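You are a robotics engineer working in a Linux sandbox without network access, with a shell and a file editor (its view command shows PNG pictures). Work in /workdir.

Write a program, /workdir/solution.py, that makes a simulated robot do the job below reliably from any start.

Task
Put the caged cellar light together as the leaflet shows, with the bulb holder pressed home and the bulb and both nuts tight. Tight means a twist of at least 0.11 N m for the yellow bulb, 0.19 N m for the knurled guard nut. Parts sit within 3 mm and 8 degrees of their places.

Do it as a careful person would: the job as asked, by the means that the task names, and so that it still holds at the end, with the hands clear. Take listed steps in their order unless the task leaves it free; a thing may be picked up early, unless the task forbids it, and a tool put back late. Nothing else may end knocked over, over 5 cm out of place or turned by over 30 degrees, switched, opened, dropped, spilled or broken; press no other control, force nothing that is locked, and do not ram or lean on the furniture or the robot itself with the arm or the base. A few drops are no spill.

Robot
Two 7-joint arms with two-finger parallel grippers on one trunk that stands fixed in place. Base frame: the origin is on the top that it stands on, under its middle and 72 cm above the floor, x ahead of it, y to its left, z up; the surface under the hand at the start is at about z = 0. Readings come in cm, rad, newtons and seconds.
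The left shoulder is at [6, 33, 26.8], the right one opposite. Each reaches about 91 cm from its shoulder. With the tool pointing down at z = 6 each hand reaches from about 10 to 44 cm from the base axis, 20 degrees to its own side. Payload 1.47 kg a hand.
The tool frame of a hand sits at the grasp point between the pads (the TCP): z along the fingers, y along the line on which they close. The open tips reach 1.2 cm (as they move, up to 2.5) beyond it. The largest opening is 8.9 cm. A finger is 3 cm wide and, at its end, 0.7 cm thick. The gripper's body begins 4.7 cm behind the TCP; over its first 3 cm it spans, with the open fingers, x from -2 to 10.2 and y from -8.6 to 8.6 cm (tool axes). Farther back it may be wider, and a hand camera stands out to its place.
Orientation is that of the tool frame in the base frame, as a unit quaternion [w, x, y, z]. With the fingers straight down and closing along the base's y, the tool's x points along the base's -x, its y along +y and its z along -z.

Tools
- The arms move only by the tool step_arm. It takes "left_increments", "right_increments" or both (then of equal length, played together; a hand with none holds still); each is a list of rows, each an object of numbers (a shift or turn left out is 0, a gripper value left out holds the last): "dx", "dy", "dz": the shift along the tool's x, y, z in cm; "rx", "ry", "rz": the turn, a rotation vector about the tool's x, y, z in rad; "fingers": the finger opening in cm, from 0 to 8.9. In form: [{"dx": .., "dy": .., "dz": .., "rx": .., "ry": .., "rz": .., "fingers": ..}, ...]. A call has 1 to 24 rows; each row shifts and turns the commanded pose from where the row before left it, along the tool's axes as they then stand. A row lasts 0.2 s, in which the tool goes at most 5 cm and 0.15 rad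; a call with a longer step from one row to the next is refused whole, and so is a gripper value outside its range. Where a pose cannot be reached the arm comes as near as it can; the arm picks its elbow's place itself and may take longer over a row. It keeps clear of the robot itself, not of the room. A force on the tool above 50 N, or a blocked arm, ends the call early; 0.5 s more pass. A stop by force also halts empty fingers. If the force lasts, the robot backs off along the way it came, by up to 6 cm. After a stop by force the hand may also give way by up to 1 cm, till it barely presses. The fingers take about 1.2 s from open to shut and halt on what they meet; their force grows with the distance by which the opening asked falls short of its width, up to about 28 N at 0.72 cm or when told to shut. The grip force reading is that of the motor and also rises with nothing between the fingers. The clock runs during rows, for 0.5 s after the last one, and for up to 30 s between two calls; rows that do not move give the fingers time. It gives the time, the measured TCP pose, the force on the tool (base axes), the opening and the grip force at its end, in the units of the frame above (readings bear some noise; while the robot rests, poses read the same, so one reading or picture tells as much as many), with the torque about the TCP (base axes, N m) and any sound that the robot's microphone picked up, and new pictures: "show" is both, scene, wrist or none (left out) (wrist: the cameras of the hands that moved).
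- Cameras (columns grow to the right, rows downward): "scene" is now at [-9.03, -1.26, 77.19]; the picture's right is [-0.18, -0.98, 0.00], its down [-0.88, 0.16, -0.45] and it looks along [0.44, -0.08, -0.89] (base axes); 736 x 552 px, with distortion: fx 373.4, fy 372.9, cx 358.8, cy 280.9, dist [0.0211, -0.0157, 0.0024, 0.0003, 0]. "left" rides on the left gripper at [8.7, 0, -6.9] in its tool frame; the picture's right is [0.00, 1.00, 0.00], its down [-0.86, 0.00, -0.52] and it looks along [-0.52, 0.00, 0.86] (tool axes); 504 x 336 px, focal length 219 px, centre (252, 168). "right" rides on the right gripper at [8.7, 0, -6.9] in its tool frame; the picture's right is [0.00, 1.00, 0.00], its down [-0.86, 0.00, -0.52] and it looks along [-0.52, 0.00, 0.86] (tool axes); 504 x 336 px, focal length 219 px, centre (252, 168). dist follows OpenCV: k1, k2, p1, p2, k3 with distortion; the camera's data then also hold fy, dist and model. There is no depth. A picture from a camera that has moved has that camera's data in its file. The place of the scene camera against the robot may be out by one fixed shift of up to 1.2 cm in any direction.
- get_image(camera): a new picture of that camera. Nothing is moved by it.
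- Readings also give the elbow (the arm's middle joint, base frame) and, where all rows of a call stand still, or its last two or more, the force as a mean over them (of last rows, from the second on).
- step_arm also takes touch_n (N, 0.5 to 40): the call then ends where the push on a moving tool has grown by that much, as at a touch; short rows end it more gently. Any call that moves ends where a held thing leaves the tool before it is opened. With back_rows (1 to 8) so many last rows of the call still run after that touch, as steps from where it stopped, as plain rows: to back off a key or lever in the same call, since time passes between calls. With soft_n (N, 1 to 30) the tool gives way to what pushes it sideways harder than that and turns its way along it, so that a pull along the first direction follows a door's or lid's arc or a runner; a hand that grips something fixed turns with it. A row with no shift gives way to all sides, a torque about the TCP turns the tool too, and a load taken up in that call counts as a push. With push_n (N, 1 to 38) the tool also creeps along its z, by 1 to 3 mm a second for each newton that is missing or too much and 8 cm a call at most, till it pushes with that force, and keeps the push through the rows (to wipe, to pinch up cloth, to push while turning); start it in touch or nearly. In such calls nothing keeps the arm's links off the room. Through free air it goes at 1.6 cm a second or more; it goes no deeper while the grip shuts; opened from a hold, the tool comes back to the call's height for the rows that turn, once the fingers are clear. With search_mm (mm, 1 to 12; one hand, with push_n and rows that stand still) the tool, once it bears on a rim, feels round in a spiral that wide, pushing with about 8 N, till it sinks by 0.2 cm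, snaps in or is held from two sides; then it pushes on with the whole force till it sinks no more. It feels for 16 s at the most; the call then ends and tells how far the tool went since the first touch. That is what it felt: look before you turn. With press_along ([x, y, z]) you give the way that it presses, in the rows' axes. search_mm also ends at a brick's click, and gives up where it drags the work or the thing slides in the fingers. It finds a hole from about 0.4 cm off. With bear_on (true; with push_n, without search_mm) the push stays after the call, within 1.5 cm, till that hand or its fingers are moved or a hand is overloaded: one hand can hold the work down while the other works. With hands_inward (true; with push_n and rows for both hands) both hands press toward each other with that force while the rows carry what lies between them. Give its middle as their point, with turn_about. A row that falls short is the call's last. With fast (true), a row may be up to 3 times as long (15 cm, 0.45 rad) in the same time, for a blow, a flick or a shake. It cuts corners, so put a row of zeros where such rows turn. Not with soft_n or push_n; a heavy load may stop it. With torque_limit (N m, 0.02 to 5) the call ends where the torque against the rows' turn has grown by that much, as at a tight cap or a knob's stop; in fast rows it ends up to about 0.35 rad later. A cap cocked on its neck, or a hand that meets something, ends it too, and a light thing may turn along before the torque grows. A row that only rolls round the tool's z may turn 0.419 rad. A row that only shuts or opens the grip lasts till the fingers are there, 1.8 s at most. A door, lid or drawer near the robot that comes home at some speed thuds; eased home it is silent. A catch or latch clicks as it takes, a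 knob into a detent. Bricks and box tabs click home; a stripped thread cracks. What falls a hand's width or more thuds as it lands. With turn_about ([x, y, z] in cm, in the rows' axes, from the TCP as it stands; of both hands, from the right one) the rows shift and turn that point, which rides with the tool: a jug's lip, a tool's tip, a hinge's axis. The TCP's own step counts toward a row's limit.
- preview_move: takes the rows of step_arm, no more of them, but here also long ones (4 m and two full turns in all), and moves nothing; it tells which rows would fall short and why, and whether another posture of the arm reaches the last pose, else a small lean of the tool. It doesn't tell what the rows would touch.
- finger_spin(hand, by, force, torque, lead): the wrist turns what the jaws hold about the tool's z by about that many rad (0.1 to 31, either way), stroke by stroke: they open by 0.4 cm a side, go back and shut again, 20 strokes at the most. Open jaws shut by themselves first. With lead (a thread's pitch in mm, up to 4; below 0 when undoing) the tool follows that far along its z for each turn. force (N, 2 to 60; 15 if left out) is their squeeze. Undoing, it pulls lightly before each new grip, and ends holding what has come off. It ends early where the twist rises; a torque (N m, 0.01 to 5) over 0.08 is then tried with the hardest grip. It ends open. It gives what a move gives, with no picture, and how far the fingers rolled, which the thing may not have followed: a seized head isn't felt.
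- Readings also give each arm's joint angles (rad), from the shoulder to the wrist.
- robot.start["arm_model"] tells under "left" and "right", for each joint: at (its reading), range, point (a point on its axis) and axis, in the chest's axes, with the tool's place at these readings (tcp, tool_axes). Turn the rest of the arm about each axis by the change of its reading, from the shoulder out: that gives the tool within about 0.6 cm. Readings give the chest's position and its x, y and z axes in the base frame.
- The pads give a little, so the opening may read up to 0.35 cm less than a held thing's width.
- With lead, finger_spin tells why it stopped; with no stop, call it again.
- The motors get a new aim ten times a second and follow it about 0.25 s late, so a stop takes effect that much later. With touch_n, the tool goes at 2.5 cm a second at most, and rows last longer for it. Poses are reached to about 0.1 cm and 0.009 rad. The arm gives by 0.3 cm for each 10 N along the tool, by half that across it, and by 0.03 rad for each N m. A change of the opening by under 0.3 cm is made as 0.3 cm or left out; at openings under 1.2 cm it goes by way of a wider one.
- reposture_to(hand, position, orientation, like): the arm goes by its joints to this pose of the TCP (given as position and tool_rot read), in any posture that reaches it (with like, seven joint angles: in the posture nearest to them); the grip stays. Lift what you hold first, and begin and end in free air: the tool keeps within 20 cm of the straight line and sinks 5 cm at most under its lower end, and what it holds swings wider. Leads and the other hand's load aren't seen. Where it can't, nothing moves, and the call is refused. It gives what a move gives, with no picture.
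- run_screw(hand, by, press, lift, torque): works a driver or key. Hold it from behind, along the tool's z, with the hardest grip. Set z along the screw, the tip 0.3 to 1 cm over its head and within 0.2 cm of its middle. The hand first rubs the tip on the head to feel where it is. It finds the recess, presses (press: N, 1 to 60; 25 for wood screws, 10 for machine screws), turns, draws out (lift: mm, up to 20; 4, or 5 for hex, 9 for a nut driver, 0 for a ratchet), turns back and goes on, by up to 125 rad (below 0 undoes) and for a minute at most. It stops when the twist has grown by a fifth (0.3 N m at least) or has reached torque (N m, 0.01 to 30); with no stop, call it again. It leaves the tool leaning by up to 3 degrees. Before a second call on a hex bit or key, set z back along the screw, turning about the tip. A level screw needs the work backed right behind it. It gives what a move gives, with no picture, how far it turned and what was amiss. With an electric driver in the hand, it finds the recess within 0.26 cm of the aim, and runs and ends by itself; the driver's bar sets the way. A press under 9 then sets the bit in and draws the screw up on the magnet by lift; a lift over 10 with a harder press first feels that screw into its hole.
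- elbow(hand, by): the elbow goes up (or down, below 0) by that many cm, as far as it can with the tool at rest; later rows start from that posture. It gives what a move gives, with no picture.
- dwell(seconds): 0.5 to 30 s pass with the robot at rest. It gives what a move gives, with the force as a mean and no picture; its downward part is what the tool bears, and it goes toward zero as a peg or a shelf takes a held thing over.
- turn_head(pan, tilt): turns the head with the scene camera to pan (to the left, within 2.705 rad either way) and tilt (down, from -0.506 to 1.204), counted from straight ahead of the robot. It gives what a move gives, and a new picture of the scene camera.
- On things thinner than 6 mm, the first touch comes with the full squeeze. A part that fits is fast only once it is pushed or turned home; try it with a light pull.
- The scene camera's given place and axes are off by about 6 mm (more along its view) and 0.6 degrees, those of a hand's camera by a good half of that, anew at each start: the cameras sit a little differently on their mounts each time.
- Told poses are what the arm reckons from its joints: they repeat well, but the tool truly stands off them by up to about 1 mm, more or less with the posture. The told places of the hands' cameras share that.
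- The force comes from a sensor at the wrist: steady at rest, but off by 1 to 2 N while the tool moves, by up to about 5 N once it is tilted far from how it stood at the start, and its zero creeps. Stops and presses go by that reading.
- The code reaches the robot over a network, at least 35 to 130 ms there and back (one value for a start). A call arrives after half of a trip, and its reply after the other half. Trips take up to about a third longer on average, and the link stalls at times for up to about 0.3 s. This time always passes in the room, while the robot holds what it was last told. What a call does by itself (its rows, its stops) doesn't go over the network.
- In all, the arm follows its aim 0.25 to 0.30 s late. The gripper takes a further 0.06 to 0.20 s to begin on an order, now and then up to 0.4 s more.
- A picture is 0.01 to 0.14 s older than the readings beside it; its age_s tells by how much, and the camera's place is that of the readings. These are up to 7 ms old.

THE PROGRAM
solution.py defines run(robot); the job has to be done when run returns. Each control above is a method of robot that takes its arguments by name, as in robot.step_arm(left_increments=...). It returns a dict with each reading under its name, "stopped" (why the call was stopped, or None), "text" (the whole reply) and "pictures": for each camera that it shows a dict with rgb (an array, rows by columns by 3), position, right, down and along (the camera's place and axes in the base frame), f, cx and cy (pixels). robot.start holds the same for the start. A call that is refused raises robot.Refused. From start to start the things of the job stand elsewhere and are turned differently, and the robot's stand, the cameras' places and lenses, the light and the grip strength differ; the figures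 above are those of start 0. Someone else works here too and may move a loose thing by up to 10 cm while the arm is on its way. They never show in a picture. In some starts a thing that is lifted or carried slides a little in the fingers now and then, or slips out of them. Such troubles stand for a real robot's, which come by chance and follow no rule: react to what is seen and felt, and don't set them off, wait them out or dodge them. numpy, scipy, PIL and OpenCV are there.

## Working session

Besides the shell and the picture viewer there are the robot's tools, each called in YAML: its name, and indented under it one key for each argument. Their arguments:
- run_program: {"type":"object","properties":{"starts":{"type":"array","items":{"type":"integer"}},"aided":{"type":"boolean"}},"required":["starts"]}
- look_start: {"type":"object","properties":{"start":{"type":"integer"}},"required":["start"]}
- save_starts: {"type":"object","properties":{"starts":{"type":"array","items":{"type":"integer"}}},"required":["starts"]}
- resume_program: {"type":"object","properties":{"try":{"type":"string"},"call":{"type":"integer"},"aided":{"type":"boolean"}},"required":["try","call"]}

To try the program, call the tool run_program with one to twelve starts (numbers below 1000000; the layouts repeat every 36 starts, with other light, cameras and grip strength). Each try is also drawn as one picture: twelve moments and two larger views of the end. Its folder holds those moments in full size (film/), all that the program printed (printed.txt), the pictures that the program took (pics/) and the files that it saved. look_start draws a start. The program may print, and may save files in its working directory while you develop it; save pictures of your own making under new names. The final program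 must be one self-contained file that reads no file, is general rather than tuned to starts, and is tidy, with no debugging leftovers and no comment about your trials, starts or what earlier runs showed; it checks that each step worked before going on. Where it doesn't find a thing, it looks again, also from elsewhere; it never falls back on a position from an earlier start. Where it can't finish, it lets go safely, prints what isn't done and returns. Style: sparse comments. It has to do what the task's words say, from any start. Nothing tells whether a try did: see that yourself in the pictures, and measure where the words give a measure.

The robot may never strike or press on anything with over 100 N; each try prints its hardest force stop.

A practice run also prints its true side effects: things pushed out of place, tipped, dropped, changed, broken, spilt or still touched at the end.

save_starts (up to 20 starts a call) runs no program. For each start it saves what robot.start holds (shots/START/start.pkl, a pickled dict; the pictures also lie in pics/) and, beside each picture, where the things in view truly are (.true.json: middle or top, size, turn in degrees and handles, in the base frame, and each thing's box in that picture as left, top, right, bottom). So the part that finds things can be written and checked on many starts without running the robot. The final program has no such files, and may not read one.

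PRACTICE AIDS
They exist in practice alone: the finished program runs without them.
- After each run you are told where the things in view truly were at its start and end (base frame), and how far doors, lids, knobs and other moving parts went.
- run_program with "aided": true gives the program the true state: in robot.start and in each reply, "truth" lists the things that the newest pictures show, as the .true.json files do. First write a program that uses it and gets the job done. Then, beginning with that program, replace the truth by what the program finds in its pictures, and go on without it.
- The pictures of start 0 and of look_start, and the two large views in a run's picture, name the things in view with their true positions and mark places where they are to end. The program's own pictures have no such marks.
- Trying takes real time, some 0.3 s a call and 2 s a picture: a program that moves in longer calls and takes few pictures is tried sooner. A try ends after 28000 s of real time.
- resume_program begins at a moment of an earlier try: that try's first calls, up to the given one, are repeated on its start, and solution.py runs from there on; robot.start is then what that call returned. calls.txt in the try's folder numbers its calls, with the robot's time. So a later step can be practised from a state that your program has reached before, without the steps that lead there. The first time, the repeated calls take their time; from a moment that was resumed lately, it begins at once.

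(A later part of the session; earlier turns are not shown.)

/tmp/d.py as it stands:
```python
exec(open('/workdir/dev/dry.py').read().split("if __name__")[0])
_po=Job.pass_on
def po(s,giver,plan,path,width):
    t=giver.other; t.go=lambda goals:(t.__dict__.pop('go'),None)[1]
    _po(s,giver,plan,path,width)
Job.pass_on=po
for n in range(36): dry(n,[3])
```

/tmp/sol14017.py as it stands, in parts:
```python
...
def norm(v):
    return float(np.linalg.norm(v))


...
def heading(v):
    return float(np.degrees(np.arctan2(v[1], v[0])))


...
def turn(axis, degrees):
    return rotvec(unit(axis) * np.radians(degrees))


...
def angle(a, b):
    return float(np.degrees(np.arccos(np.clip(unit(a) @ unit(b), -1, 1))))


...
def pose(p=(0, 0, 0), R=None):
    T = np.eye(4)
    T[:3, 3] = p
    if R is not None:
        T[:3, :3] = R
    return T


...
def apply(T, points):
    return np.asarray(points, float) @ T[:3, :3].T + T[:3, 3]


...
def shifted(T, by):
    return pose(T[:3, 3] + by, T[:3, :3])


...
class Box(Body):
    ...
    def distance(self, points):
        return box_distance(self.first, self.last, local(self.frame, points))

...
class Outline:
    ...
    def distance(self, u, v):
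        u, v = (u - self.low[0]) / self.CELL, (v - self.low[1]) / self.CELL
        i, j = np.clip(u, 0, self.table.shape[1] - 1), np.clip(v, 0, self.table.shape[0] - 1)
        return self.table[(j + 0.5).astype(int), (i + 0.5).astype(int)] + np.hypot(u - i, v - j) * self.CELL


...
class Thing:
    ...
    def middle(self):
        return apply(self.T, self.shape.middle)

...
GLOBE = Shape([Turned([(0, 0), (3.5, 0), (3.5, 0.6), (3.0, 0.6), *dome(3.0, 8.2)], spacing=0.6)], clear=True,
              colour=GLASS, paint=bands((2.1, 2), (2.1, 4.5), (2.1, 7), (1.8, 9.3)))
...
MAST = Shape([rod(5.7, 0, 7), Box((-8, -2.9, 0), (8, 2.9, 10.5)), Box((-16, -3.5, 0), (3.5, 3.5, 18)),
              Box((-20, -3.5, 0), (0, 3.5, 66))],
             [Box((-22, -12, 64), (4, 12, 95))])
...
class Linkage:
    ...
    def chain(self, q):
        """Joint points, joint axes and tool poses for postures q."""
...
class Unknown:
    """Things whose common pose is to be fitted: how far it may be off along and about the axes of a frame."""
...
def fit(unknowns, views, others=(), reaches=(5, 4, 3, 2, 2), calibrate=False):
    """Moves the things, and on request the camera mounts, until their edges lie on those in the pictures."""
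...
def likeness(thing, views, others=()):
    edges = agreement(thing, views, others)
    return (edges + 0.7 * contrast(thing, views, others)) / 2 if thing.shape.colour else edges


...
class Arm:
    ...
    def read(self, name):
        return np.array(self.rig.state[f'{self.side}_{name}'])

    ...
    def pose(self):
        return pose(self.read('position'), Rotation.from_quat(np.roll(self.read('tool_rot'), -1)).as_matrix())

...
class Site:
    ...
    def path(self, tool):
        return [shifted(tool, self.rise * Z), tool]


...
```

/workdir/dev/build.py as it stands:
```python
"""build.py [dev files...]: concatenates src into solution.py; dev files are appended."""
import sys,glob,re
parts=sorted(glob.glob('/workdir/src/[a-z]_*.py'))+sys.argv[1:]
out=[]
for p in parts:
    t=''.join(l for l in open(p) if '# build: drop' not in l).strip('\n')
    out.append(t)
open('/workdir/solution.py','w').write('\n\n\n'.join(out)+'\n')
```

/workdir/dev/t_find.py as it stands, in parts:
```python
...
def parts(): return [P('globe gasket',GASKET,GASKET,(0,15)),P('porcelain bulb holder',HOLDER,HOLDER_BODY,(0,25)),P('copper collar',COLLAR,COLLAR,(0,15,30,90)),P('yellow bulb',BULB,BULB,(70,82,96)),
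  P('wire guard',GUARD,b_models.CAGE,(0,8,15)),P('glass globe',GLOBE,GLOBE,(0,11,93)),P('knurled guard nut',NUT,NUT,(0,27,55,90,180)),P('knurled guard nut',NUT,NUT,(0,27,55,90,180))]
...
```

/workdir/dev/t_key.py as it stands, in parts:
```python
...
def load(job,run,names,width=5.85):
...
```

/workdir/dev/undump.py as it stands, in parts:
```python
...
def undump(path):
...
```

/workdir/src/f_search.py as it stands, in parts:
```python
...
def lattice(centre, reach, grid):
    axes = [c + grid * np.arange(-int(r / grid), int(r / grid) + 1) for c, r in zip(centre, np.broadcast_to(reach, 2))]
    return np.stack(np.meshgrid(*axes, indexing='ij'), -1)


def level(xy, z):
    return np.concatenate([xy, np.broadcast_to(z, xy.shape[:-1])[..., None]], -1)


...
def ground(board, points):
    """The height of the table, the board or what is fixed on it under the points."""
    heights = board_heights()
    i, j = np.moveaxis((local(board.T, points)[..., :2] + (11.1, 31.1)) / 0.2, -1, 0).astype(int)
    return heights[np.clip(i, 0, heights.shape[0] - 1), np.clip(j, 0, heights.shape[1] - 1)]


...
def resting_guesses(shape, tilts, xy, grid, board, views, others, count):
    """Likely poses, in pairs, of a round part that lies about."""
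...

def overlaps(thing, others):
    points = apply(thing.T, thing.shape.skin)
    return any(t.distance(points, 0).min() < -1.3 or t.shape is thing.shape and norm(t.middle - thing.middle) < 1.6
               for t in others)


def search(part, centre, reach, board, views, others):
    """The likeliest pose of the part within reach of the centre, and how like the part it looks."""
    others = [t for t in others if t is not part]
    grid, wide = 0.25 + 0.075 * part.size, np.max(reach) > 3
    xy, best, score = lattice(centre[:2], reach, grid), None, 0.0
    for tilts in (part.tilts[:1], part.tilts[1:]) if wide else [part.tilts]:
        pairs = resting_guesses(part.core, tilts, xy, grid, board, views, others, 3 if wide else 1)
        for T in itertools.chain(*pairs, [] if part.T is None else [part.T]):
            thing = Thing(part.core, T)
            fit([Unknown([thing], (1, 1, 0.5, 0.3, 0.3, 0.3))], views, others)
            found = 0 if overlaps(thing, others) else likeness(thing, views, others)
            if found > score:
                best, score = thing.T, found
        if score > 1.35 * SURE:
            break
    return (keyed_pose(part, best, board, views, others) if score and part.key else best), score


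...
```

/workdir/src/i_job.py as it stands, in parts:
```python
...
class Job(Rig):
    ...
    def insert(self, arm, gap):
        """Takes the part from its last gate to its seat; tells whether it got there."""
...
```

```bash
cd /workdir; cat > dev/t_flip.py <<'EOF'
import sys,re,os; sys.path.insert(0,'/workdir/dev')
from t_key import *
import f_search
def cases(run):
    calls=[int(l.split()[0]) for l in open('/workdir/runs/%s/calls.txt'%run) if 'get_image' in l]
    pics=sorted(int(os.path.basename(f).split('_')[0]) for f in glob.glob('/workdir/runs/%s/pics/*.json'%run) if not os.path.basename(f).startswith('000'))
    if len(calls)!=len(pics): return
    for f in sorted(glob.glob('/workdir/runs/%s/dump_plan_*.pkl'%run),key=lambda f:int(f.split('_')[-1][:-4])):
        d=pickle.load(open(f,'rb'))
        if d['part']==4 and abs(d['parts'][4][0][2,2])<0.5:
            job,d=undump(f); names=[p for c,p in zip(calls,pics) if c<=d['n']][-3:]
            yield job,d,names
def sunk(thing,board):
    skin=apply(thing.T,thing.shape.skin); return (ground(board,skin)-skin[:,2]).max()
if __name__=='__main__':
  for run in sys.argv[1:]:
    for job,d,names in cases(run):
        part=job.parts[4]; views=load(job,run,names,7.6); others=[t for t in job.known if t is not part]
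        out=[]
        for flip in 0,1:
            T=part.T; b=heading(part.axis)+180*flip
            R=turn(Z,b)@turn(Y,93.7); T=pose(level(part.middle[:2],3.0+0.18)-R@GLOBE.middle,R)
            th=Thing(GLOBE,T); th.T=shifted(T,sunk(th,job.board)*Z)
            fit([Unknown([th],(1,1,.5,.3,.3,.3))],views,others)
            out.append('%s t%.0f sunk %.2f like %.2f'%(th.T[:3,3],angle(th.axis,Z),sunk(th,job.board),likeness(th,views,others)))
        P=part.T; part.T=None
        T,sc=search(part,apply(P,GLOBE.middle),2,job.board,views,job.known)
        print(run,d['n'],'|',*out,'| search',None if T is None else T[:3,3],'%.2f'%sc,flush=True)
EOF
export OMP_NUM_THREADS=1 OPENBLAS_NUM_THREADS=1; timeout 500 python dev/t_flip.py $(cd runs; ls -d 060_* 059_* 058_*)
```

```text
058_start100 364 | [14.    8.04  3.53] t93 sunk -0.00 like 0.43 [2.96 7.59 2.85] t87 sunk 0.63 like 0.34 | search [14.    8.04  3.5 ] 0.43
058_start100 400 | [  3.18 -14.88   3.59] t94 sunk -0.07 like 0.43 [ 14.44 -14.86   3.38] t93 sunk 0.14 like 0.31 | search [  3.18 -14.89   3.59] 0.43
058_start72 278 | [18.47 -1.41  3.51] t93 sunk 0.01 like 0.41 [ 7.45 -0.78  2.75] t86 sunk 0.74 like 0.28 | search [18.47 -1.41  3.5 ] 0.40
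058_start72 314 | [ 11.88 -17.79   3.49] t94 sunk 0.03 like 0.47 [11.89 -7.1   3.19] t94 sunk 0.34 like 0.32 | search [ 11.88 -17.79   3.49] 0.48
058_start89 298 | [17.88  0.26  3.51] t93 sunk 0.01 like 0.42 [7.19 1.87 2.8 ] t86 sunk 0.68 like 0.32 | search [17.88  0.26  3.5 ] 0.42
058_start89 332 | [13.29  8.84  3.5 ] t94 sunk 0.02 like 0.49 [13.57 19.9   3.56] t92 sunk -0.05 like 0.27 | search [13.29  8.84  3.51] 0.49
058_start90 279 | [18.45 -1.91  3.52] t93 sunk -0.00 like 0.40 [ 7.42 -1.25  2.73] t86 sunk 0.75 like 0.27 | search [18.22 -1.94  3.46] 0.36
058_start90 311 | [13.96  9.43  3.48] t94 sunk 0.05 like 0.50 [14.29 19.97  3.43] t99 sunk 0.75 like 0.29 | search [13.96  9.43  3.47] 0.50
058_start94 277 | [14.26  7.61  3.57] t94 sunk -0.04 like 0.39 [3.31 7.86 2.88] t87 sunk 0.61 like 0.34 | search [14.25  7.62  3.55] 0.38
058_start94 313 | [ 7.82 19.92  3.47] t93 sunk 0.05 like 0.43 [7.94 8.94 2.88] t92 sunk 0.63 like 0.24 | search [ 7.82 19.92  3.47] 0.43Traceback (most recent call last):
  File "/workdir/dev/t_flip.py", line 17, in <module>
    for job,d,names in cases(run):
                       ~~~~~^^^^^
  File "/workdir/dev/t_flip.py", line 5, in cases
    calls=[int(l.split()[0]) for l in open('/workdir/runs/%s/calls.txt'%run) if 'get_image' in l]
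                                      ~~~~^^^^^^^^^^^^^^^^^^^^^^^^^^^^^^^^^^
FileNotFoundError: [Errno 2] No such file or directory: '/workdir/runs/059_start110/calls.txt'
```

```bash
cd /workdir; export OMP_NUM_THREADS=1 OPENBLAS_NUM_THREADS=1; timeout 500 python dev/t_flip.py $(cd runs; ls -d 060_* 059_*/calls.txt | sed 's,/calls.txt,,')
```

```text
059_start119 282 | [ 17.65 -15.15   3.47] t93 sunk 0.04 like 0.40 [  6.72 -14.92   3.05] t89 sunk 0.44 like 0.25 | search [ 17.65 -15.15   3.48] 0.40
059_start123 302 | [ 17.82 -11.09   3.45] t93 sunk 0.07 like 0.43 [  6.92 -12.53   3.31] t92 sunk 0.20 like 0.28 | search [ 17.82 -11.09   3.44] 0.43
060_start131 358 | [ 7.95 -0.07  3.28] t88 sunk 0.22 like 0.34 [18.56  2.41  3.82] t94 sunk -0.30 like 0.30 | search None 0.00
060_start131 378 | [7.34 0.08 3.07] t87 sunk 0.42 like 0.35 [17.56  2.38  3.54] t92 sunk -0.03 like 0.40 | search None 0.00
060_start131 397 | [7.12 0.12 2.96] t87 sunk 0.53 like 0.33 [17.72  2.45  3.47] t93 sunk 0.05 like 0.34 | search None 0.00
060_start131 422 | [7.18 0.07 3.06] t87 sunk 0.43 like 0.35 [17.72  2.26  3.53] t92 sunk -0.01 like 0.37 | search None 0.00
060_start131 505 | [7.47 0.03 3.05] t87 sunk 0.44 like 0.36 [18.37  2.41  3.71] t94 sunk -0.18 like 0.29 | search None 0.00
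060_start131 554 | [17.54  2.36  3.69] t93 sunk -0.17 like 0.38 [7.05 0.   3.09] t87 sunk 0.40 like 0.34 | search None 0.00
060_start131 585 | [12.88 19.62  3.65] t100 sunk 0.62 like 0.42 [12.61  8.9   2.68] t90 sunk 0.81 like 0.27 | search [12.89 19.59  3.6 ] 0.42
060_start133 287 | [19.   -4.2   3.35] t93 sunk 0.17 like 0.46 [ 7.68 -3.66  3.55] t95 sunk 0.07 like 0.30 | search [19.   -4.2   3.33] 0.47
060_start133 318 | [13.69  9.13  3.54] t94 sunk -0.01 like 0.45 [13.99 19.77  3.37] t99 sunk 0.75 like 0.28 | search [13.69  9.13  3.54] 0.45
060_start137 395 | [ 17.77 -10.05   3.4 ] t94 sunk 0.12 like 0.47 [  6.63 -11.36   3.23] t90 sunk 0.26 like 0.29 | search [ 17.77 -10.05   3.39] 0.47
060_start139 281 | [ 18.17 -14.12   3.32] t94 sunk 0.21 like 0.42 [  7.6  -12.6    3.23] t92 sunk 0.29 like 0.28 | search [ 18.18 -14.12   3.36] 0.43
060_start149 329 | [23.39 10.2   4.74] t94 sunk -0.02 like 0.46 [26.25 -0.68  4.27] t88 sunk 0.42 like 0.38 | search [23.39 10.2   4.76] 0.46
```

```bash
cd /workdir; grep -n "^MAST" -A6 src/b_models.py; cat > /tmp/t1.py <<'EOF'
import sys; sys.path.insert(0,'/workdir/dev')
from t_flip import *
for job,d,names in cases('060_start131'):
    part=job.parts[4]; views=load(job,'060_start131',names,7.6); others=[t for t in job.known if t is not part]
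    c=np.array([12.6,1.2,3.2]); grid=0.25+0.075*part.size
    pairs=resting_guesses(part.core,part.tilts,lattice(c[:2],2,grid),grid,job.board,views,others,1)
    print(d['n'],names,len(pairs))
    for T in itertools.chain(*pairs):
        th=Thing(GLOBE,T); a='%s t%.0f b%.0f'%(T[:3,3],angle(th.axis,Z),heading(th.axis))
        fit([Unknown([th],(1,1,.5,.3,.3,.3))],views,others)
        pts=apply(th.T,GLOBE.skin)
        print('   ',a,'->',th.T[:3,3],'t%.0f'%angle(th.axis,Z),'%.2f'%likeness(th,views,others),np.array([t.distance(pts,0).min() for t in others]))
EOF
export OMP_NUM_THREADS=1 OPENBLAS_NUM_THREADS=1; python /tmp/t1.py
```

```text
151:MAST = Shape([rod(5.7, 0, 7), Box((-8, -2.9, 0), (8, 2.9, 10.5)), Box((-16, -3.5, 0), (3.5, 3.5, 18)),
152-              Box((-20, -3.5, 0), (0, 3.5, 66))],
153-             [Box((-22, -12, 64), (4, 12, 95))])
154-TABLE = Shape(hull=[Box((-200, -200, -50), (200, 200, 0))])
155-SURROUNDINGS = Shape(hull=[Box((42, -200, 0), (90, 200, 200)), Box((-10, 38, 0), (20, 120, 9.5)),
156-                           Box((20, 42, 0), (50, 120, 29))])
157-UNEXPLORED = Shape(hull=[Box((10, -200, 0), (200, 200, 16)), Box((50, -200, 0), (200, 200, 30))])
358 [395, 399, 402] 1
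    [17.31  1.7   3.52] t93 b-167 -> [17.1   2.03  3.61] t93 0.42 [ 0.09 -1.86  3.17  8.74 32.83  3.36 13.47 13.4  13.76 11.75 13.95 25.17 33.73 21.42 23.72]
    [17.45  1.2   3.52] t93 b180 -> [17.23  1.53  3.44] t93 0.35 [-0.08 -1.89  3.41  8.92 33.05  3.6  13.39 13.34 13.69 11.68 14.2  25.15 33.51 21.9  24.13]
378 [416, 419, 423] 1
    [17.31  2.44  3.52] t93 b-167 -> [17.27  2.41  3.61] t93 0.39 [ 0.09 -1.69  3.02  8.65 32.69  3.21 13.56 13.48 13.84 11.82 13.77 25.19 33.88 21.07 24.13]
    [17.45  1.2   3.52] t93 b180 -> [17.17  1.45  3.09] t90 0.35 [-0.4  -2.    3.61  9.1  33.25  3.8  13.49 13.45 13.8  11.79 14.46 25.28 33.57 21.96 24.28]
397 [437, 440, 443] 1
    [16.56  2.44  3.52] t93 b-167 -> [16.95  2.25  3.54] t93 0.45 [ 0.02 -2.04  3.39  8.99 33.05  3.58 13.78 13.71 14.07 12.05 14.15 25.45 34.03 21.17 24.1 ]
    [17.45  1.95  3.52] t93 b180 -> [17.27  2.03  3.37] t92 0.34 [-0.14 -1.78  3.61  9.18 33.27  3.8  13.82 13.76 14.11 12.1  14.32 25.53 33.99 21.39 25.18]
422 [463, 466, 470] 1
    [17.31  2.44  3.52] t93 b-167 -> [17.55  2.28  3.56] t92 0.39 [ 0.05 -1.45  2.83  8.43 32.49  3.01 13.31 13.24 13.6  11.57 13.6  24.95 33.63 21.25 24.18]
    [17.45  1.2   3.52] t93 b180 -> [17.44  1.62  3.36] t90 0.36 [-0.13 -1.72  3.31  8.81 32.95  3.49 13.31 13.25 13.6  11.6  14.14 25.08 33.48 21.84 24.38]
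505 [549, 552, 556] 1
    [17.31  2.44  3.52] t93 b-167 -> [17.3   2.24  3.43] t91 0.40 [-0.08 -1.67  3.    8.55 32.66  3.19 13.41 13.35 13.71 11.67 13.79 25.09 33.74 21.24 23.96]
    [17.45  1.2   3.52] t93 b180 -> [17.12  1.65  3.15] t90 0.41 [-0.34 -2.    3.5   8.96 33.14  3.68 13.47 13.42 13.77 11.76 14.37 25.26 33.64 21.78 24.09]
554 [600, 603, 607] 1
    [17.31  2.44  3.52] t93 b-167 -> [17.1   2.27  3.55] t92 0.40 [ 0.04 -1.87  3.2   8.76 32.87  3.39 13.59 13.52 13.88 11.86 13.98 25.29 33.91 21.18 23.99]
    [16.15  3.63  3.52] t93 b-154 -> [16.37  3.48  3.7 ] t96 0.34 [-0.01 -2.05  3.25  9.16 32.95  3.44 14.5  14.42 14.78 12.74 13.92 25.98 34.97 20.   23.65]
585 [634, 636, 639] 1
    [6.07 3.63 3.52] t93 b-26 -> [6.06 3.43 3.31] t90 0.15 [-0.18 -2.82  4.59 10.29 34.27  4.78 14.93 14.9  15.25 13.23 15.27 26.76 34.95 19.89 23.68]
    [ 5.66 -0.04  3.52] t93 b13 -> [5.81 0.25 3.88] t96 0.13 [ 0.16 -1.92  4.27 10.37 34.    4.46 15.52 15.5  15.86 13.78 14.94 27.15 35.79 22.02 23.3 ]
```

```bash
cd /workdir; export OMP_NUM_THREADS=1 OPENBLAS_NUM_THREADS=1; for d in runs/060_*; do echo -n "$(grep -c 'heard:.*snap' $d/log.txt) "; done; echo
python - <<'EOF'
p='/workdir/src/f_search.py'; s=open(p).read()
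old=s[s.index('def overlaps'):s.index('def search(')]
new='''def overlaps(thing, others):
    """Whether the thing is deep inside another; it may lie some way under the mast's bracket."""
    points = apply(thing.T, thing.shape.skin)
    return any(t.distance(points, 0).min() < (-2.4 if t.shape is MAST else -1.3)
               or t.shape is thing.shape and norm(t.middle - thing.middle) < 1.6 for t in others)


'''
open(p,'w').write(s.replace(old,new))
EOF
timeout 300 python dev/t_flip.py 060_start131 058_start89 058_start90; cat src/g_grasps.py | sed -n 60,338p
```

```text
1 1 1 1 1 1 1 1 1 1 1 1 
060_start131 358 | [ 7.95 -0.07  3.28] t88 sunk 0.22 like 0.34 [18.56  2.41  3.82] t94 sunk -0.30 like 0.30 | search [17.42  2.55  3.41] 0.35
060_start131 378 | [7.34 0.08 3.07] t87 sunk 0.42 like 0.35 [17.56  2.38  3.54] t92 sunk -0.03 like 0.40 | search [16.95  2.28  3.59] 0.46
060_start131 397 | [7.12 0.12 2.96] t87 sunk 0.53 like 0.33 [17.72  2.45  3.47] t93 sunk 0.05 like 0.34 | search [16.94  2.25  3.54] 0.45
060_start131 422 | [7.18 0.07 3.06] t87 sunk 0.43 like 0.35 [17.72  2.26  3.53] t92 sunk -0.01 like 0.37 | search [17.58  2.29  3.62] 0.39
060_start131 505 | [7.47 0.03 3.05] t87 sunk 0.44 like 0.36 [18.37  2.41  3.71] t94 sunk -0.18 like 0.29 | search [17.01  2.12  3.59] 0.47
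060_start131 554 | [17.54  2.36  3.69] t93 sunk -0.17 like 0.38 [7.05 0.   3.09] t87 sunk 0.40 like 0.34 | search [16.96  2.23  3.63] 0.42
060_start131 585 | [12.88 19.62  3.65] t100 sunk 0.62 like 0.42 [12.61  8.9   2.68] t90 sunk 0.81 like 0.27 | search [12.89 19.59  3.6 ] 0.42
058_start89 298 | [17.88  0.26  3.51] t93 sunk 0.01 like 0.42 [7.19 1.87 2.8 ] t86 sunk 0.68 like 0.32 | search [17.88  0.26  3.5 ] 0.42
058_start89 332 | [13.29  8.84  3.5 ] t94 sunk 0.02 like 0.49 [13.57 19.9   3.56] t92 sunk -0.05 like 0.27 | search [13.29  8.84  3.51] 0.49
058_start90 279 | [18.45 -1.91  3.52] t93 sunk -0.00 like 0.40 [ 7.42 -1.25  2.73] t86 sunk 0.75 like 0.27 | search [17.87 -1.87  3.51] 0.44
058_start90 311 | [13.96  9.43  3.48] t94 sunk 0.05 like 0.50 [14.29 19.97  3.43] t99 sunk 0.75 like 0.29 | search [13.96  9.43  3.47] 0.50
        self.name, self.holds, self.hold, self.tilts, self.rests = name, holds, holds[0], tilts, rests
        self.seat, self.gates, self.leeway, self.torque, self.caught = pose(seat), gates, leeway, torque, caught
        self.core, self.key = pieces or (self.shape, None)
        self.size = np.linalg.norm(self.core.skin - self.core.middle, axis=1).max()
        self.seated, self.snapped, self.done, self.left_at = False, False, False, None

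    def squared(self, T, across=Y):
        """Pose T turned about the part's axis, where that makes no difference, so that its y is level."""
        if self.key:
            return T
        axis = T[:3, 2]
        y = unit(np.cross(Z, axis)) if abs(axis[2]) < 0.995 else unit(across - (across @ axis) * axis)
        return pose(T[:3, 3], np.c_[np.cross(y, axis), y, axis])


class Site:
    """A pose of a part, at which it is to be taken or left by a hand that comes straight down.

    Unless the site is `keyed`, the part may be left there turned anyhow about its axis.
    """

    def __init__(self, rig, part, T, hold=None, drop=0.0, rise=HOVER, keyed=False):
        self.arms, self.T, self.hold, self.drop, self.rise = rig.arms, T, hold or part.hold, drop, rise
        self.obstacles = [t for t in rig.things if t.T is not None and t is not part]
        self.keyed, self.tables = keyed, {}

    def room(self, tools):
        room, points = hand_room(tools, self.hold.width, self.obstacles), hand(self.hold.opening)[1][::5]
        for up in (0, *np.arange(2, self.rise + 1, 3)):
            free = room > 0
            if free.any():
                more = (spare_room(carried(tools[free], points) + up * Z, 0, self.obstacles) if up
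                        else hand_room(tools[free], self.hold.opening, self.obstacles))
                room[free] = np.minimum(room[free], more)
        itself = [Thing(self.hold.shape, shifted(self.T, self.drop * Z))]
        for up in 1, 2, 3.5:
            askew = (room > 0) & (np.abs(tools[:, 2, 1]) > 0.05)
            if askew.any():
                room[askew] = np.minimum(room[askew], hand_room(pose(up * Z) @ tools[askew], self.hold.opening, itself))
        return room

    def efforts(self, arm, tools):
        return arm.efforts(np.array([self.path(tool) for tool in tools]), [*self.obstacles, *arm.other.body(PARKED)])

    def table(self, lean):
        """Tool poses by grasp and roll, the gaps that they leave under the part, and their rough cost by arm."""
        if lean not in self.tables:
            tools = shifted(self.T, self.drop * Z) @ ROLLS @ self.hold.grasps(lean)[0][:, None]
            tilt = np.degrees(np.arccos(np.clip(-tools[..., 2, 2], -1, 1)))
            room = np.zeros(tilt.shape)
            if (tilt < 95).any():
                room[tilt < 95] = self.room(tools[tilt < 95])
            lower = np.clip(room - 0.1, 0, self.drop)
            tools[..., 2, 3] -= lower
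            gaps = self.drop - lower
            cost = np.where(room > 0, 2 * np.maximum(0.4 - room + lower, 0) + gaps, np.inf)
            effort = np.zeros((len(self.arms), 1, len(ROLLS)))
            rolls = np.flatnonzero(np.isfinite(cost).any(0))
            if len(rolls):
                effort[:, 0, rolls] = [self.efforts(arm, tools[cost[:, rolls].argmin(0), rolls]) for arm in self.arms]
            self.tables[lean] = tools, gaps, cost + 0.7 * (tilt / 45) ** 2 + effort
        return self.tables[lean]

    def path(self, tool):
        return [shifted(tool, self.rise * Z), tool]


class Plan:
    """The best way for one arm to carry a part from one site to another."""

    def __init__(self, here, there, limit=np.inf):
        self.cost, self.here, self.there, self.axis, self.away = np.inf, here, there, Z, there.rise * Z
        for lean in LEANS:
            poorness = here.hold.grasps(lean)[1] + 0.6 * bool(lean) + 0.008 * abs(lean)
            least = poorness.min(initial=np.inf) + 0.7 * (lean / 45) ** 2 * (there.T[2, 2] > 0.9) + 0.3
            if least < min(self.cost, limit) and np.isfinite(here.table(lean)[2]).any():
                self.consider(lean, poorness, limit)

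    def consider(self, lean, poorness, limit):
        """Takes the cheapest way with this lean that the arm can follow, if it is better than those so far."""
        here, there, half = self.here, self.there, len(ROLLS) // 2
        (picks, _, taking), (places, gaps, leaving) = here.table(lean), there.table(lean)
        while True:
            onward = np.minimum(leaving, np.roll(leaving, half, 2)) if there.keyed else leaving.min(2, keepdims=True)
            total = taking + onward + poorness[:, None]
            if total.min() >= min(self.cost, limit):
                return
            a, grasp, roll = np.unravel_index(total.argmin(), total.shape)
            last = min((roll % half, roll % half + half) if there.keyed else range(2 * half),
                       key=leaving[a, grasp].__getitem__)
            if np.isinf(here.efforts(here.arms[a], [picks[grasp, roll]])):
                taking[a, grasp, roll] = np.inf
            elif np.isinf(there.efforts(here.arms[a], [places[grasp, last]])):
                leaving[a, grasp, last] = np.inf
            else:
                self.cost, self.arm, self.gap = total.min(), here.arms[a], gaps[grasp, last]
                self.pick, self.place = here.path(picks[grasp, roll]), there.path(places[grasp, last])


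def backed(tool, by):
    return tool @ pose(-by * Z)


class Handover:
    """The best way for one arm to pick the gasket and pass it to the other, which lowers it from the side."""

    def __init__(self, rig, part):
        self.cost, self.here = np.inf, Site(rig, part, shifted(part.squared(part.T), 0.15 * Z))
        seat, obstacles = (rig.base.T @ part.seat)[:3, 3], self.here.obstacles
        for tilt, rim in itertools.product((8, 11, 14, 18), (2.0, 2.4, 2.9)):
            poorness, gap = 0.35 * (tilt - 8) + 2 * (rim - 2), rim - 2.6 * np.sin(np.radians(tilt))
            if poorness + 2 > self.cost:
                continue
            rings = [pose(seat + gap * Z, turn(Z, bearing) @ turn(Y, -tilt)) for bearing in range(0, 360, 8)]
            tools = (np.array(rings)[:, None] @ GasketHold.FACES).reshape(-1, 4, 4)
            paths = np.array([[backed(shifted(tool, 17 * Z), 3), *(shifted(tool, up * Z) for up in (17, 10, 4, 0)),
                               backed(tool, 2.5), shifted(backed(tool, 2.5), 10 * Z)] for tool in tools])
            room = np.min([hand_room(paths[:, k], 1.3, obstacles) for k in range(paths.shape[1])], 0)
            free = np.flatnonzero(room > -0.05)
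            for arm in rig.arms if len(free) else ():
                q, cost = arm.postures(paths[free], obstacles, 8)
                q, cost = q[np.arange(len(q)), cost.argmin(1)], cost.min(1)
                cost += [0.012 * angle(-tool[:3, 2], (arm.linkage.shoulder - seat) * (1, 1, 0)) for tool in tools[free]]
                for k in np.argsort(cost):
                    if poorness + cost[k] + 1 < self.cost:
                        ring = rings[free[k] // 2]
                        self.consider(arm, q[k], paths[free[k]], shifted(ring, 17 * Z), gap, poorness + cost[k])
        if np.isinf(self.cost):
            raise Cramped('the hands find no way to bring the gasket to its seat')

    def consider(self, arm, q, path, ring, gap, cost):
        picks, _, taking = self.here.table(0)
        taking = taking[self.here.arms.index(arm.other)]
        offers = ring @ ROLLS[3:10] @ GasketHold.WALL[:, None]
        paths = np.array([[backed(tool, 4), tool] for tool in offers.reshape(-1, 4, 4)])
        obstacles = [*self.here.obstacles, *arm.body(q), *arm.body(arm.linkage.solve(path[1], q)[0][0])]
        postures, costs = arm.other.postures(paths, obstacles)
        efforts = costs.min(1) + np.where(hand_room(paths[:, 1], 3, obstacles) > 0.5, 0, np.inf)
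        total = cost + 0.5 * (efforts.reshape(2, -1) + taking.min(1, keepdims=True) + 0.2 * np.abs(np.arange(-3, 4)))
        if total.min() < self.cost:
            best, grasp = total.argmin(), total.min(1).argmin()
            self.cost, self.giver, self.arm, self.gap, self.ring = total.min(), arm.other, arm, gap, ring
            self.pick, self.offer = self.here.path(picks[grasp, taking[grasp].argmin()]), paths[best]
            self.place, self.axis, self.away = path, ring[:3, 2], path[5, :3, 3] - path[4, :3, 3]
            self.postures = {arm: q, arm.other: postures[best, costs[best].argmin()]}


def free_spots(rig, part):
    """Level places with the most room around them, the best first."""
    places = apply(rig.board.T, level(lattice((0, 0), (20, 28), 1.5).reshape(-1, 2), 0.0))
    radius = part.size + 1.5
    heights = ground(rig.board, places[:, None] + np.r_[circle(radius, 0)[0], circle(radius / 2, 0)[0]])
    places[:, 2] = heights.max(1)
    others = [t for t in rig.things if t.T is not None and t not in (part, rig.board, rig.table)]
    others += [arm.linkage.column for arm in rig.arms]
    room = np.min([t.distance(places + up * Z, 20) for t in others for up in (0.8, 6)], 0)
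    room[(np.ptp(heights, axis=1) > 0.1) | (room < radius)] = -np.inf
    return [places[j] for (_, j), in peaks(room[None], places, 3, 9)]


def plan_carry(rig, part, aside=False):
    """How to take the part to its seat, or else, and always if it is to go `aside`, to a place that leads there."""
    seat = Site(rig, part, rig.base.T @ part.seat, rise=part.gates[0] - part.seat[2, 3] + 2, keyed=bool(part.key))
    heres = [Site(rig, part, part.squared(part.T), hold) for hold in part.holds]
    best = Plan(heres[0], seat, 0 if aside else np.inf)
    worth = best.cost
    tilts = sorted(part.rests, key=lambda tilt: aside * abs(tilt - angle(part.axis, Z)))
    rests = ((spot, turn(Z, yaw) @ turn(Y, tilt)) for spot in free_spots(rig, part) for tilt in tilts
             for yaw in ((90, 270, 0, 180, 45, 225, 135, 315) if tilt else (0,)))
    for k, (spot, R) in enumerate(rests):
        if worth < 6.3 + 0.7 * k:
            break
        T = pose(spot - (part.shape.skin @ R[2]).min() * Z - R @ part.shape.middle * (1, 1, 0), R)
        onward = Plan(Site(rig, part, T), seat, 8).cost
        for rank, here in enumerate(heres if onward < 8 else []):
            rest = onward / 2 + 2 + rank
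            plan = Plan(here, Site(rig, part, T, here.hold, 1.2 * (part.shape is NUT)), 2 * (worth - rest))
            if plan.cost / 2 + rest < worth:
                best, worth = plan, plan.cost / 2 + rest
    if np.isinf(worth):
        raise Cramped(f'no hand can take the {part.name} as it lies')
    return best, best.there is seat


def best_path(rig, part, paths, costs, width):
    """Of paths for an empty hand that is to touch nothing but the part, the cheapest, and the arm for it."""
    obstacles, free = [t for t in rig.things if t.T is not None and t is not part], np.argsort(costs)
    for k in reversed(range(paths.shape[1])):
        free = free[hand_room(paths[free, k], width, obstacles) > 0]
    free = free[:150]
    totals = np.array([costs[free] + arm.efforts(paths[free], [*obstacles, *arm.other.body(PARKED)])
                       for arm in rig.arms if len(free)])
    if np.isinf(totals).all():
        raise Trouble(f'no hand gets at the {part.name}')
    a, k = np.unravel_index(totals.argmin(), totals.shape)
    return rig.arms[a], paths[free[k]]


def plan_press(rig, part):
    """A path on which the open fingers come straight down round the seated part."""
    tools = rig.base.T @ part.seat @ ROLLS @ part.hold.grasps(0)[0][0]
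    paths = np.array([[shifted(tool, up * Z) for up in (HOVER, 3, 0.1)] for tool in tools])
    return best_path(rig, part, paths, np.zeros(len(paths)), part.hold.opening)


def plan_tamp(rig, part):
    """A path on which the open fingers come down on either side of the holder, with their corners on the gasket."""
    tools, costs = [], []
    for lean in 45, 54, 61, 72, -45, -54, -61:
        R = turn(Y, lean) @ DOWN
        corner = min((R @ (x, 0, finger_tip(ASTRIDE)) for x in (1.5, -1.5)), key=lambda point: point[2])
        tools += list(rig.base.T @ part.seat @ ROLLS @ pose(0.4 * Z - corner, R))
        costs += [0.02 * abs(lean)] * len(ROLLS)
    paths = np.array([[shifted(tool, up * Z) for up in (12, 9, 6, 3, 0)] for tool in tools])
    return best_path(rig, part, paths, np.array(costs), ASTRIDE)


def plan_nudge(rig, part):
    """A path on which the shut fingers come down beside a part and push it to where there is more room."""
    skin, paths, costs = apply(part.T, part.core.skin), [], []
    middle, half = (skin.min(0) + skin.max(0)) / 2, np.ptp(skin[:, 2]) / 2
    others = [t for t in rig.known if t not in (part, rig.table, rig.board)]
    attitudes = [(turn(Z, bearing) @ turn(Y, tilt) @ DOWN @ turn(Z, roll), 0.04 * tilt) for tilt in (0, 35)
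                 for bearing in range(0, 360 if tilt else 1, 45) for roll in range(0, 360, 90)]
    for way in circle(1, 0, count=16)[0]:
        moved = skin + np.linspace(1, NUDGE, 5)[:, None, None] * way
        room = [t.distance(moved, 5).min(1) for t in others]
        edge = abs(local(rig.board.T, middle + NUDGE * way)[1]) - 27
        if (ground(rig.board, moved) - moved[..., 2]).max() > 0.4 or any(
                r.min() < -0.3 for r, t in zip(room, others) if t not in rig.loose):
            continue
        cost = max(edge, 0) - min(np.min(room, 0)[-1], 4) - 2 * min(np.min(room), 0)
        back = ((middle - skin) @ way).max()
        for (R, tilted), level_with, gap in itertools.product(attitudes, (-0.6, -0.2, 0.3), (1.3, 2.2)):
            R = turn(Z, heading(way)) @ R
            tool = pose(middle - (back + gap) * way + level_with * min(half, 2) * Z - finger_tip(0) * R[:, 2], R)
            paths.append([*(shifted(tool, up * Z) for up in (HOVER, 3, 0)),
                          *(shifted(tool, s * (NUDGE + gap - 1) * way) for s in (0.3, 0.6, 1))])
            costs.append(cost + tilted + level_with)
    paths, costs = np.reshape(paths, (-1, 6, 4, 4)), np.array(costs)
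    beside = np.min([hand_room(paths[:, k], 0, [part]) for k in range(3)], 0) > 0.1
    return best_path(rig, part, paths[beside], costs[beside], 0)


def swivelled(tool, point, degrees):
    R = turn(Z, degrees)
    return pose(point + R @ (tool[:3, 3] - point), R @ tool[:3, :3])


def plan_strokes(rig, part):
    """An arm that can screw the seated part down, and its path: from above to the part, and through one stroke."""
    site, options = Site(rig, part, shifted(rig.base.T @ part.seat, -0.3 * Z)), []
    for lean in (0, 15, -15, 30, -30):
        tools, _, cost = site.table(lean)
        worst = cost = cost + part.hold.grasps(lean)[1][:, None] + 0.03 * abs(lean)
        for span in range(1, 9):
            worst = np.maximum(worst, np.roll(cost, span, 2))
            for a, grasp, roll in zip(*np.nonzero(np.isfinite(worst))):
                options.append((worst[a, grasp, roll] + 10 / span, rig.arms[a], tools[grasp, roll], 15 * span))
    for _, arm, tool, span in sorted(options, key=lambda option: option[0])[:60]:
        path = [*site.path(tool), *(swivelled(tool, part.T[:3, 3], -span * k / 3) for k in (1, 2, 3))]
        if arm.postures_for(path, arm.obstacles(True)):
            return arm, path, span
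    raise Trouble(f'no hand can turn the {part.name}')


def light_parts():
    nut_holds = [Hold(NUT, 2.4, [1.05, 0.5]), Hold(NUT, 1.5, [0.75], endwise=True)]
    return [Part('bulb holder', [Hold(HOLDER, 3.6, [2.2]), Hold(HOLDER, 4.3, [0.4])], (0, 27, 99, 180), (99,),
                 (0, 0, 5.5), [7.2], HOLDER_PIECES, leeway=0.9),
            Part('collar', [Hold(COLLAR, 4.7, [1.2])], (0, 15, 30, 90), (0,), (0, 0, 6.3), [9.0]),
            Part('bulb', [Hold(BULB, 4.2, [6.2]), Hold(BULB, 2.56, [1.5])], (82, 70, 96), (82,), (0, 0, 6.85), [9.0],
                 torque=0.11, caught=perches(6.2, 15, (90, 3.3))),
            Part('gasket', [GasketHold(GASKET, 1.28, [0.25])], (0, 15, 32), (), (0, 0, 4.22), [15.6, 9.2],
                 caught=perches(0, 45, (13, 0.8), (22, 1.5), (33, 2.6))),
            Part('globe', [Hold(GLOBE, 6.0, [7.0, 5.0])], (0, 11, 93), (93.7, 0), (0, 0, 4.7), [15.4, 9.0]),
            Part('guard', [Hold(GUARD, 2.2, [12.4])], (0, 8, 15, 95), (0,), (0, 0, 5.3), [16.6, 7.1], GUARD_PIECES),
            *(Part(f'{side} nut', nut_holds, (0, 27, 55, 90, 180), (0, 90), (0, y, 6.2), [7.1], torque=0.19)
              for side, y in (('left', STUD), ('right', -STUD)))]
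```

```bash
cd /workdir; export OMP_NUM_THREADS=1 OPENBLAS_NUM_THREADS=1
python dev/build.py; awk 'length>120' solution.py | wc -l; wc solution.py; grep -nE "print\(|open\(|pickle|imwrite|DEBUG|TODO" solution.py; python -m pyflakes solution.py 2>&1 | head; timeout 300 python dev/dry.py 1 2>&1 | tail -5; rm -rf /tmp/src_061; cp -r src /tmp/src_061; cp solution.py /tmp/solution_061.py
```

```text
0
  2301  14284 116431 solution.py
2299:        print(f'Stopped because {trouble}. Not done:', ', '.join(part.name for part in job.parts if not part.done))
python3.13: No module named pyflakes
1 ho[r0/0 c0.7 L14/18/30 w28,35,85 14s] co[r25/45 c4.4 L14/19/36 w25,59,160 8s] bu[r31/53 c4.1 L13/16/39 w24,37,149 r120 17s] ga[L21/26/39 det2 w28,46,131 3s] gl[r10/0 c0.3 L13/17/21 w30,34,99 7s] gu[l0/0 c1.4 L15/19/30 det1*2 w30,32,29 4s] le[r14/15 c3.4 L18/27/58 w32,34,20 r90 20s] ri[l15/14 c4.3 L12/17/24 detX(2s) norouter1(2s) w32,34,19 l90 21s] t549 n322 p111 cpu96
```

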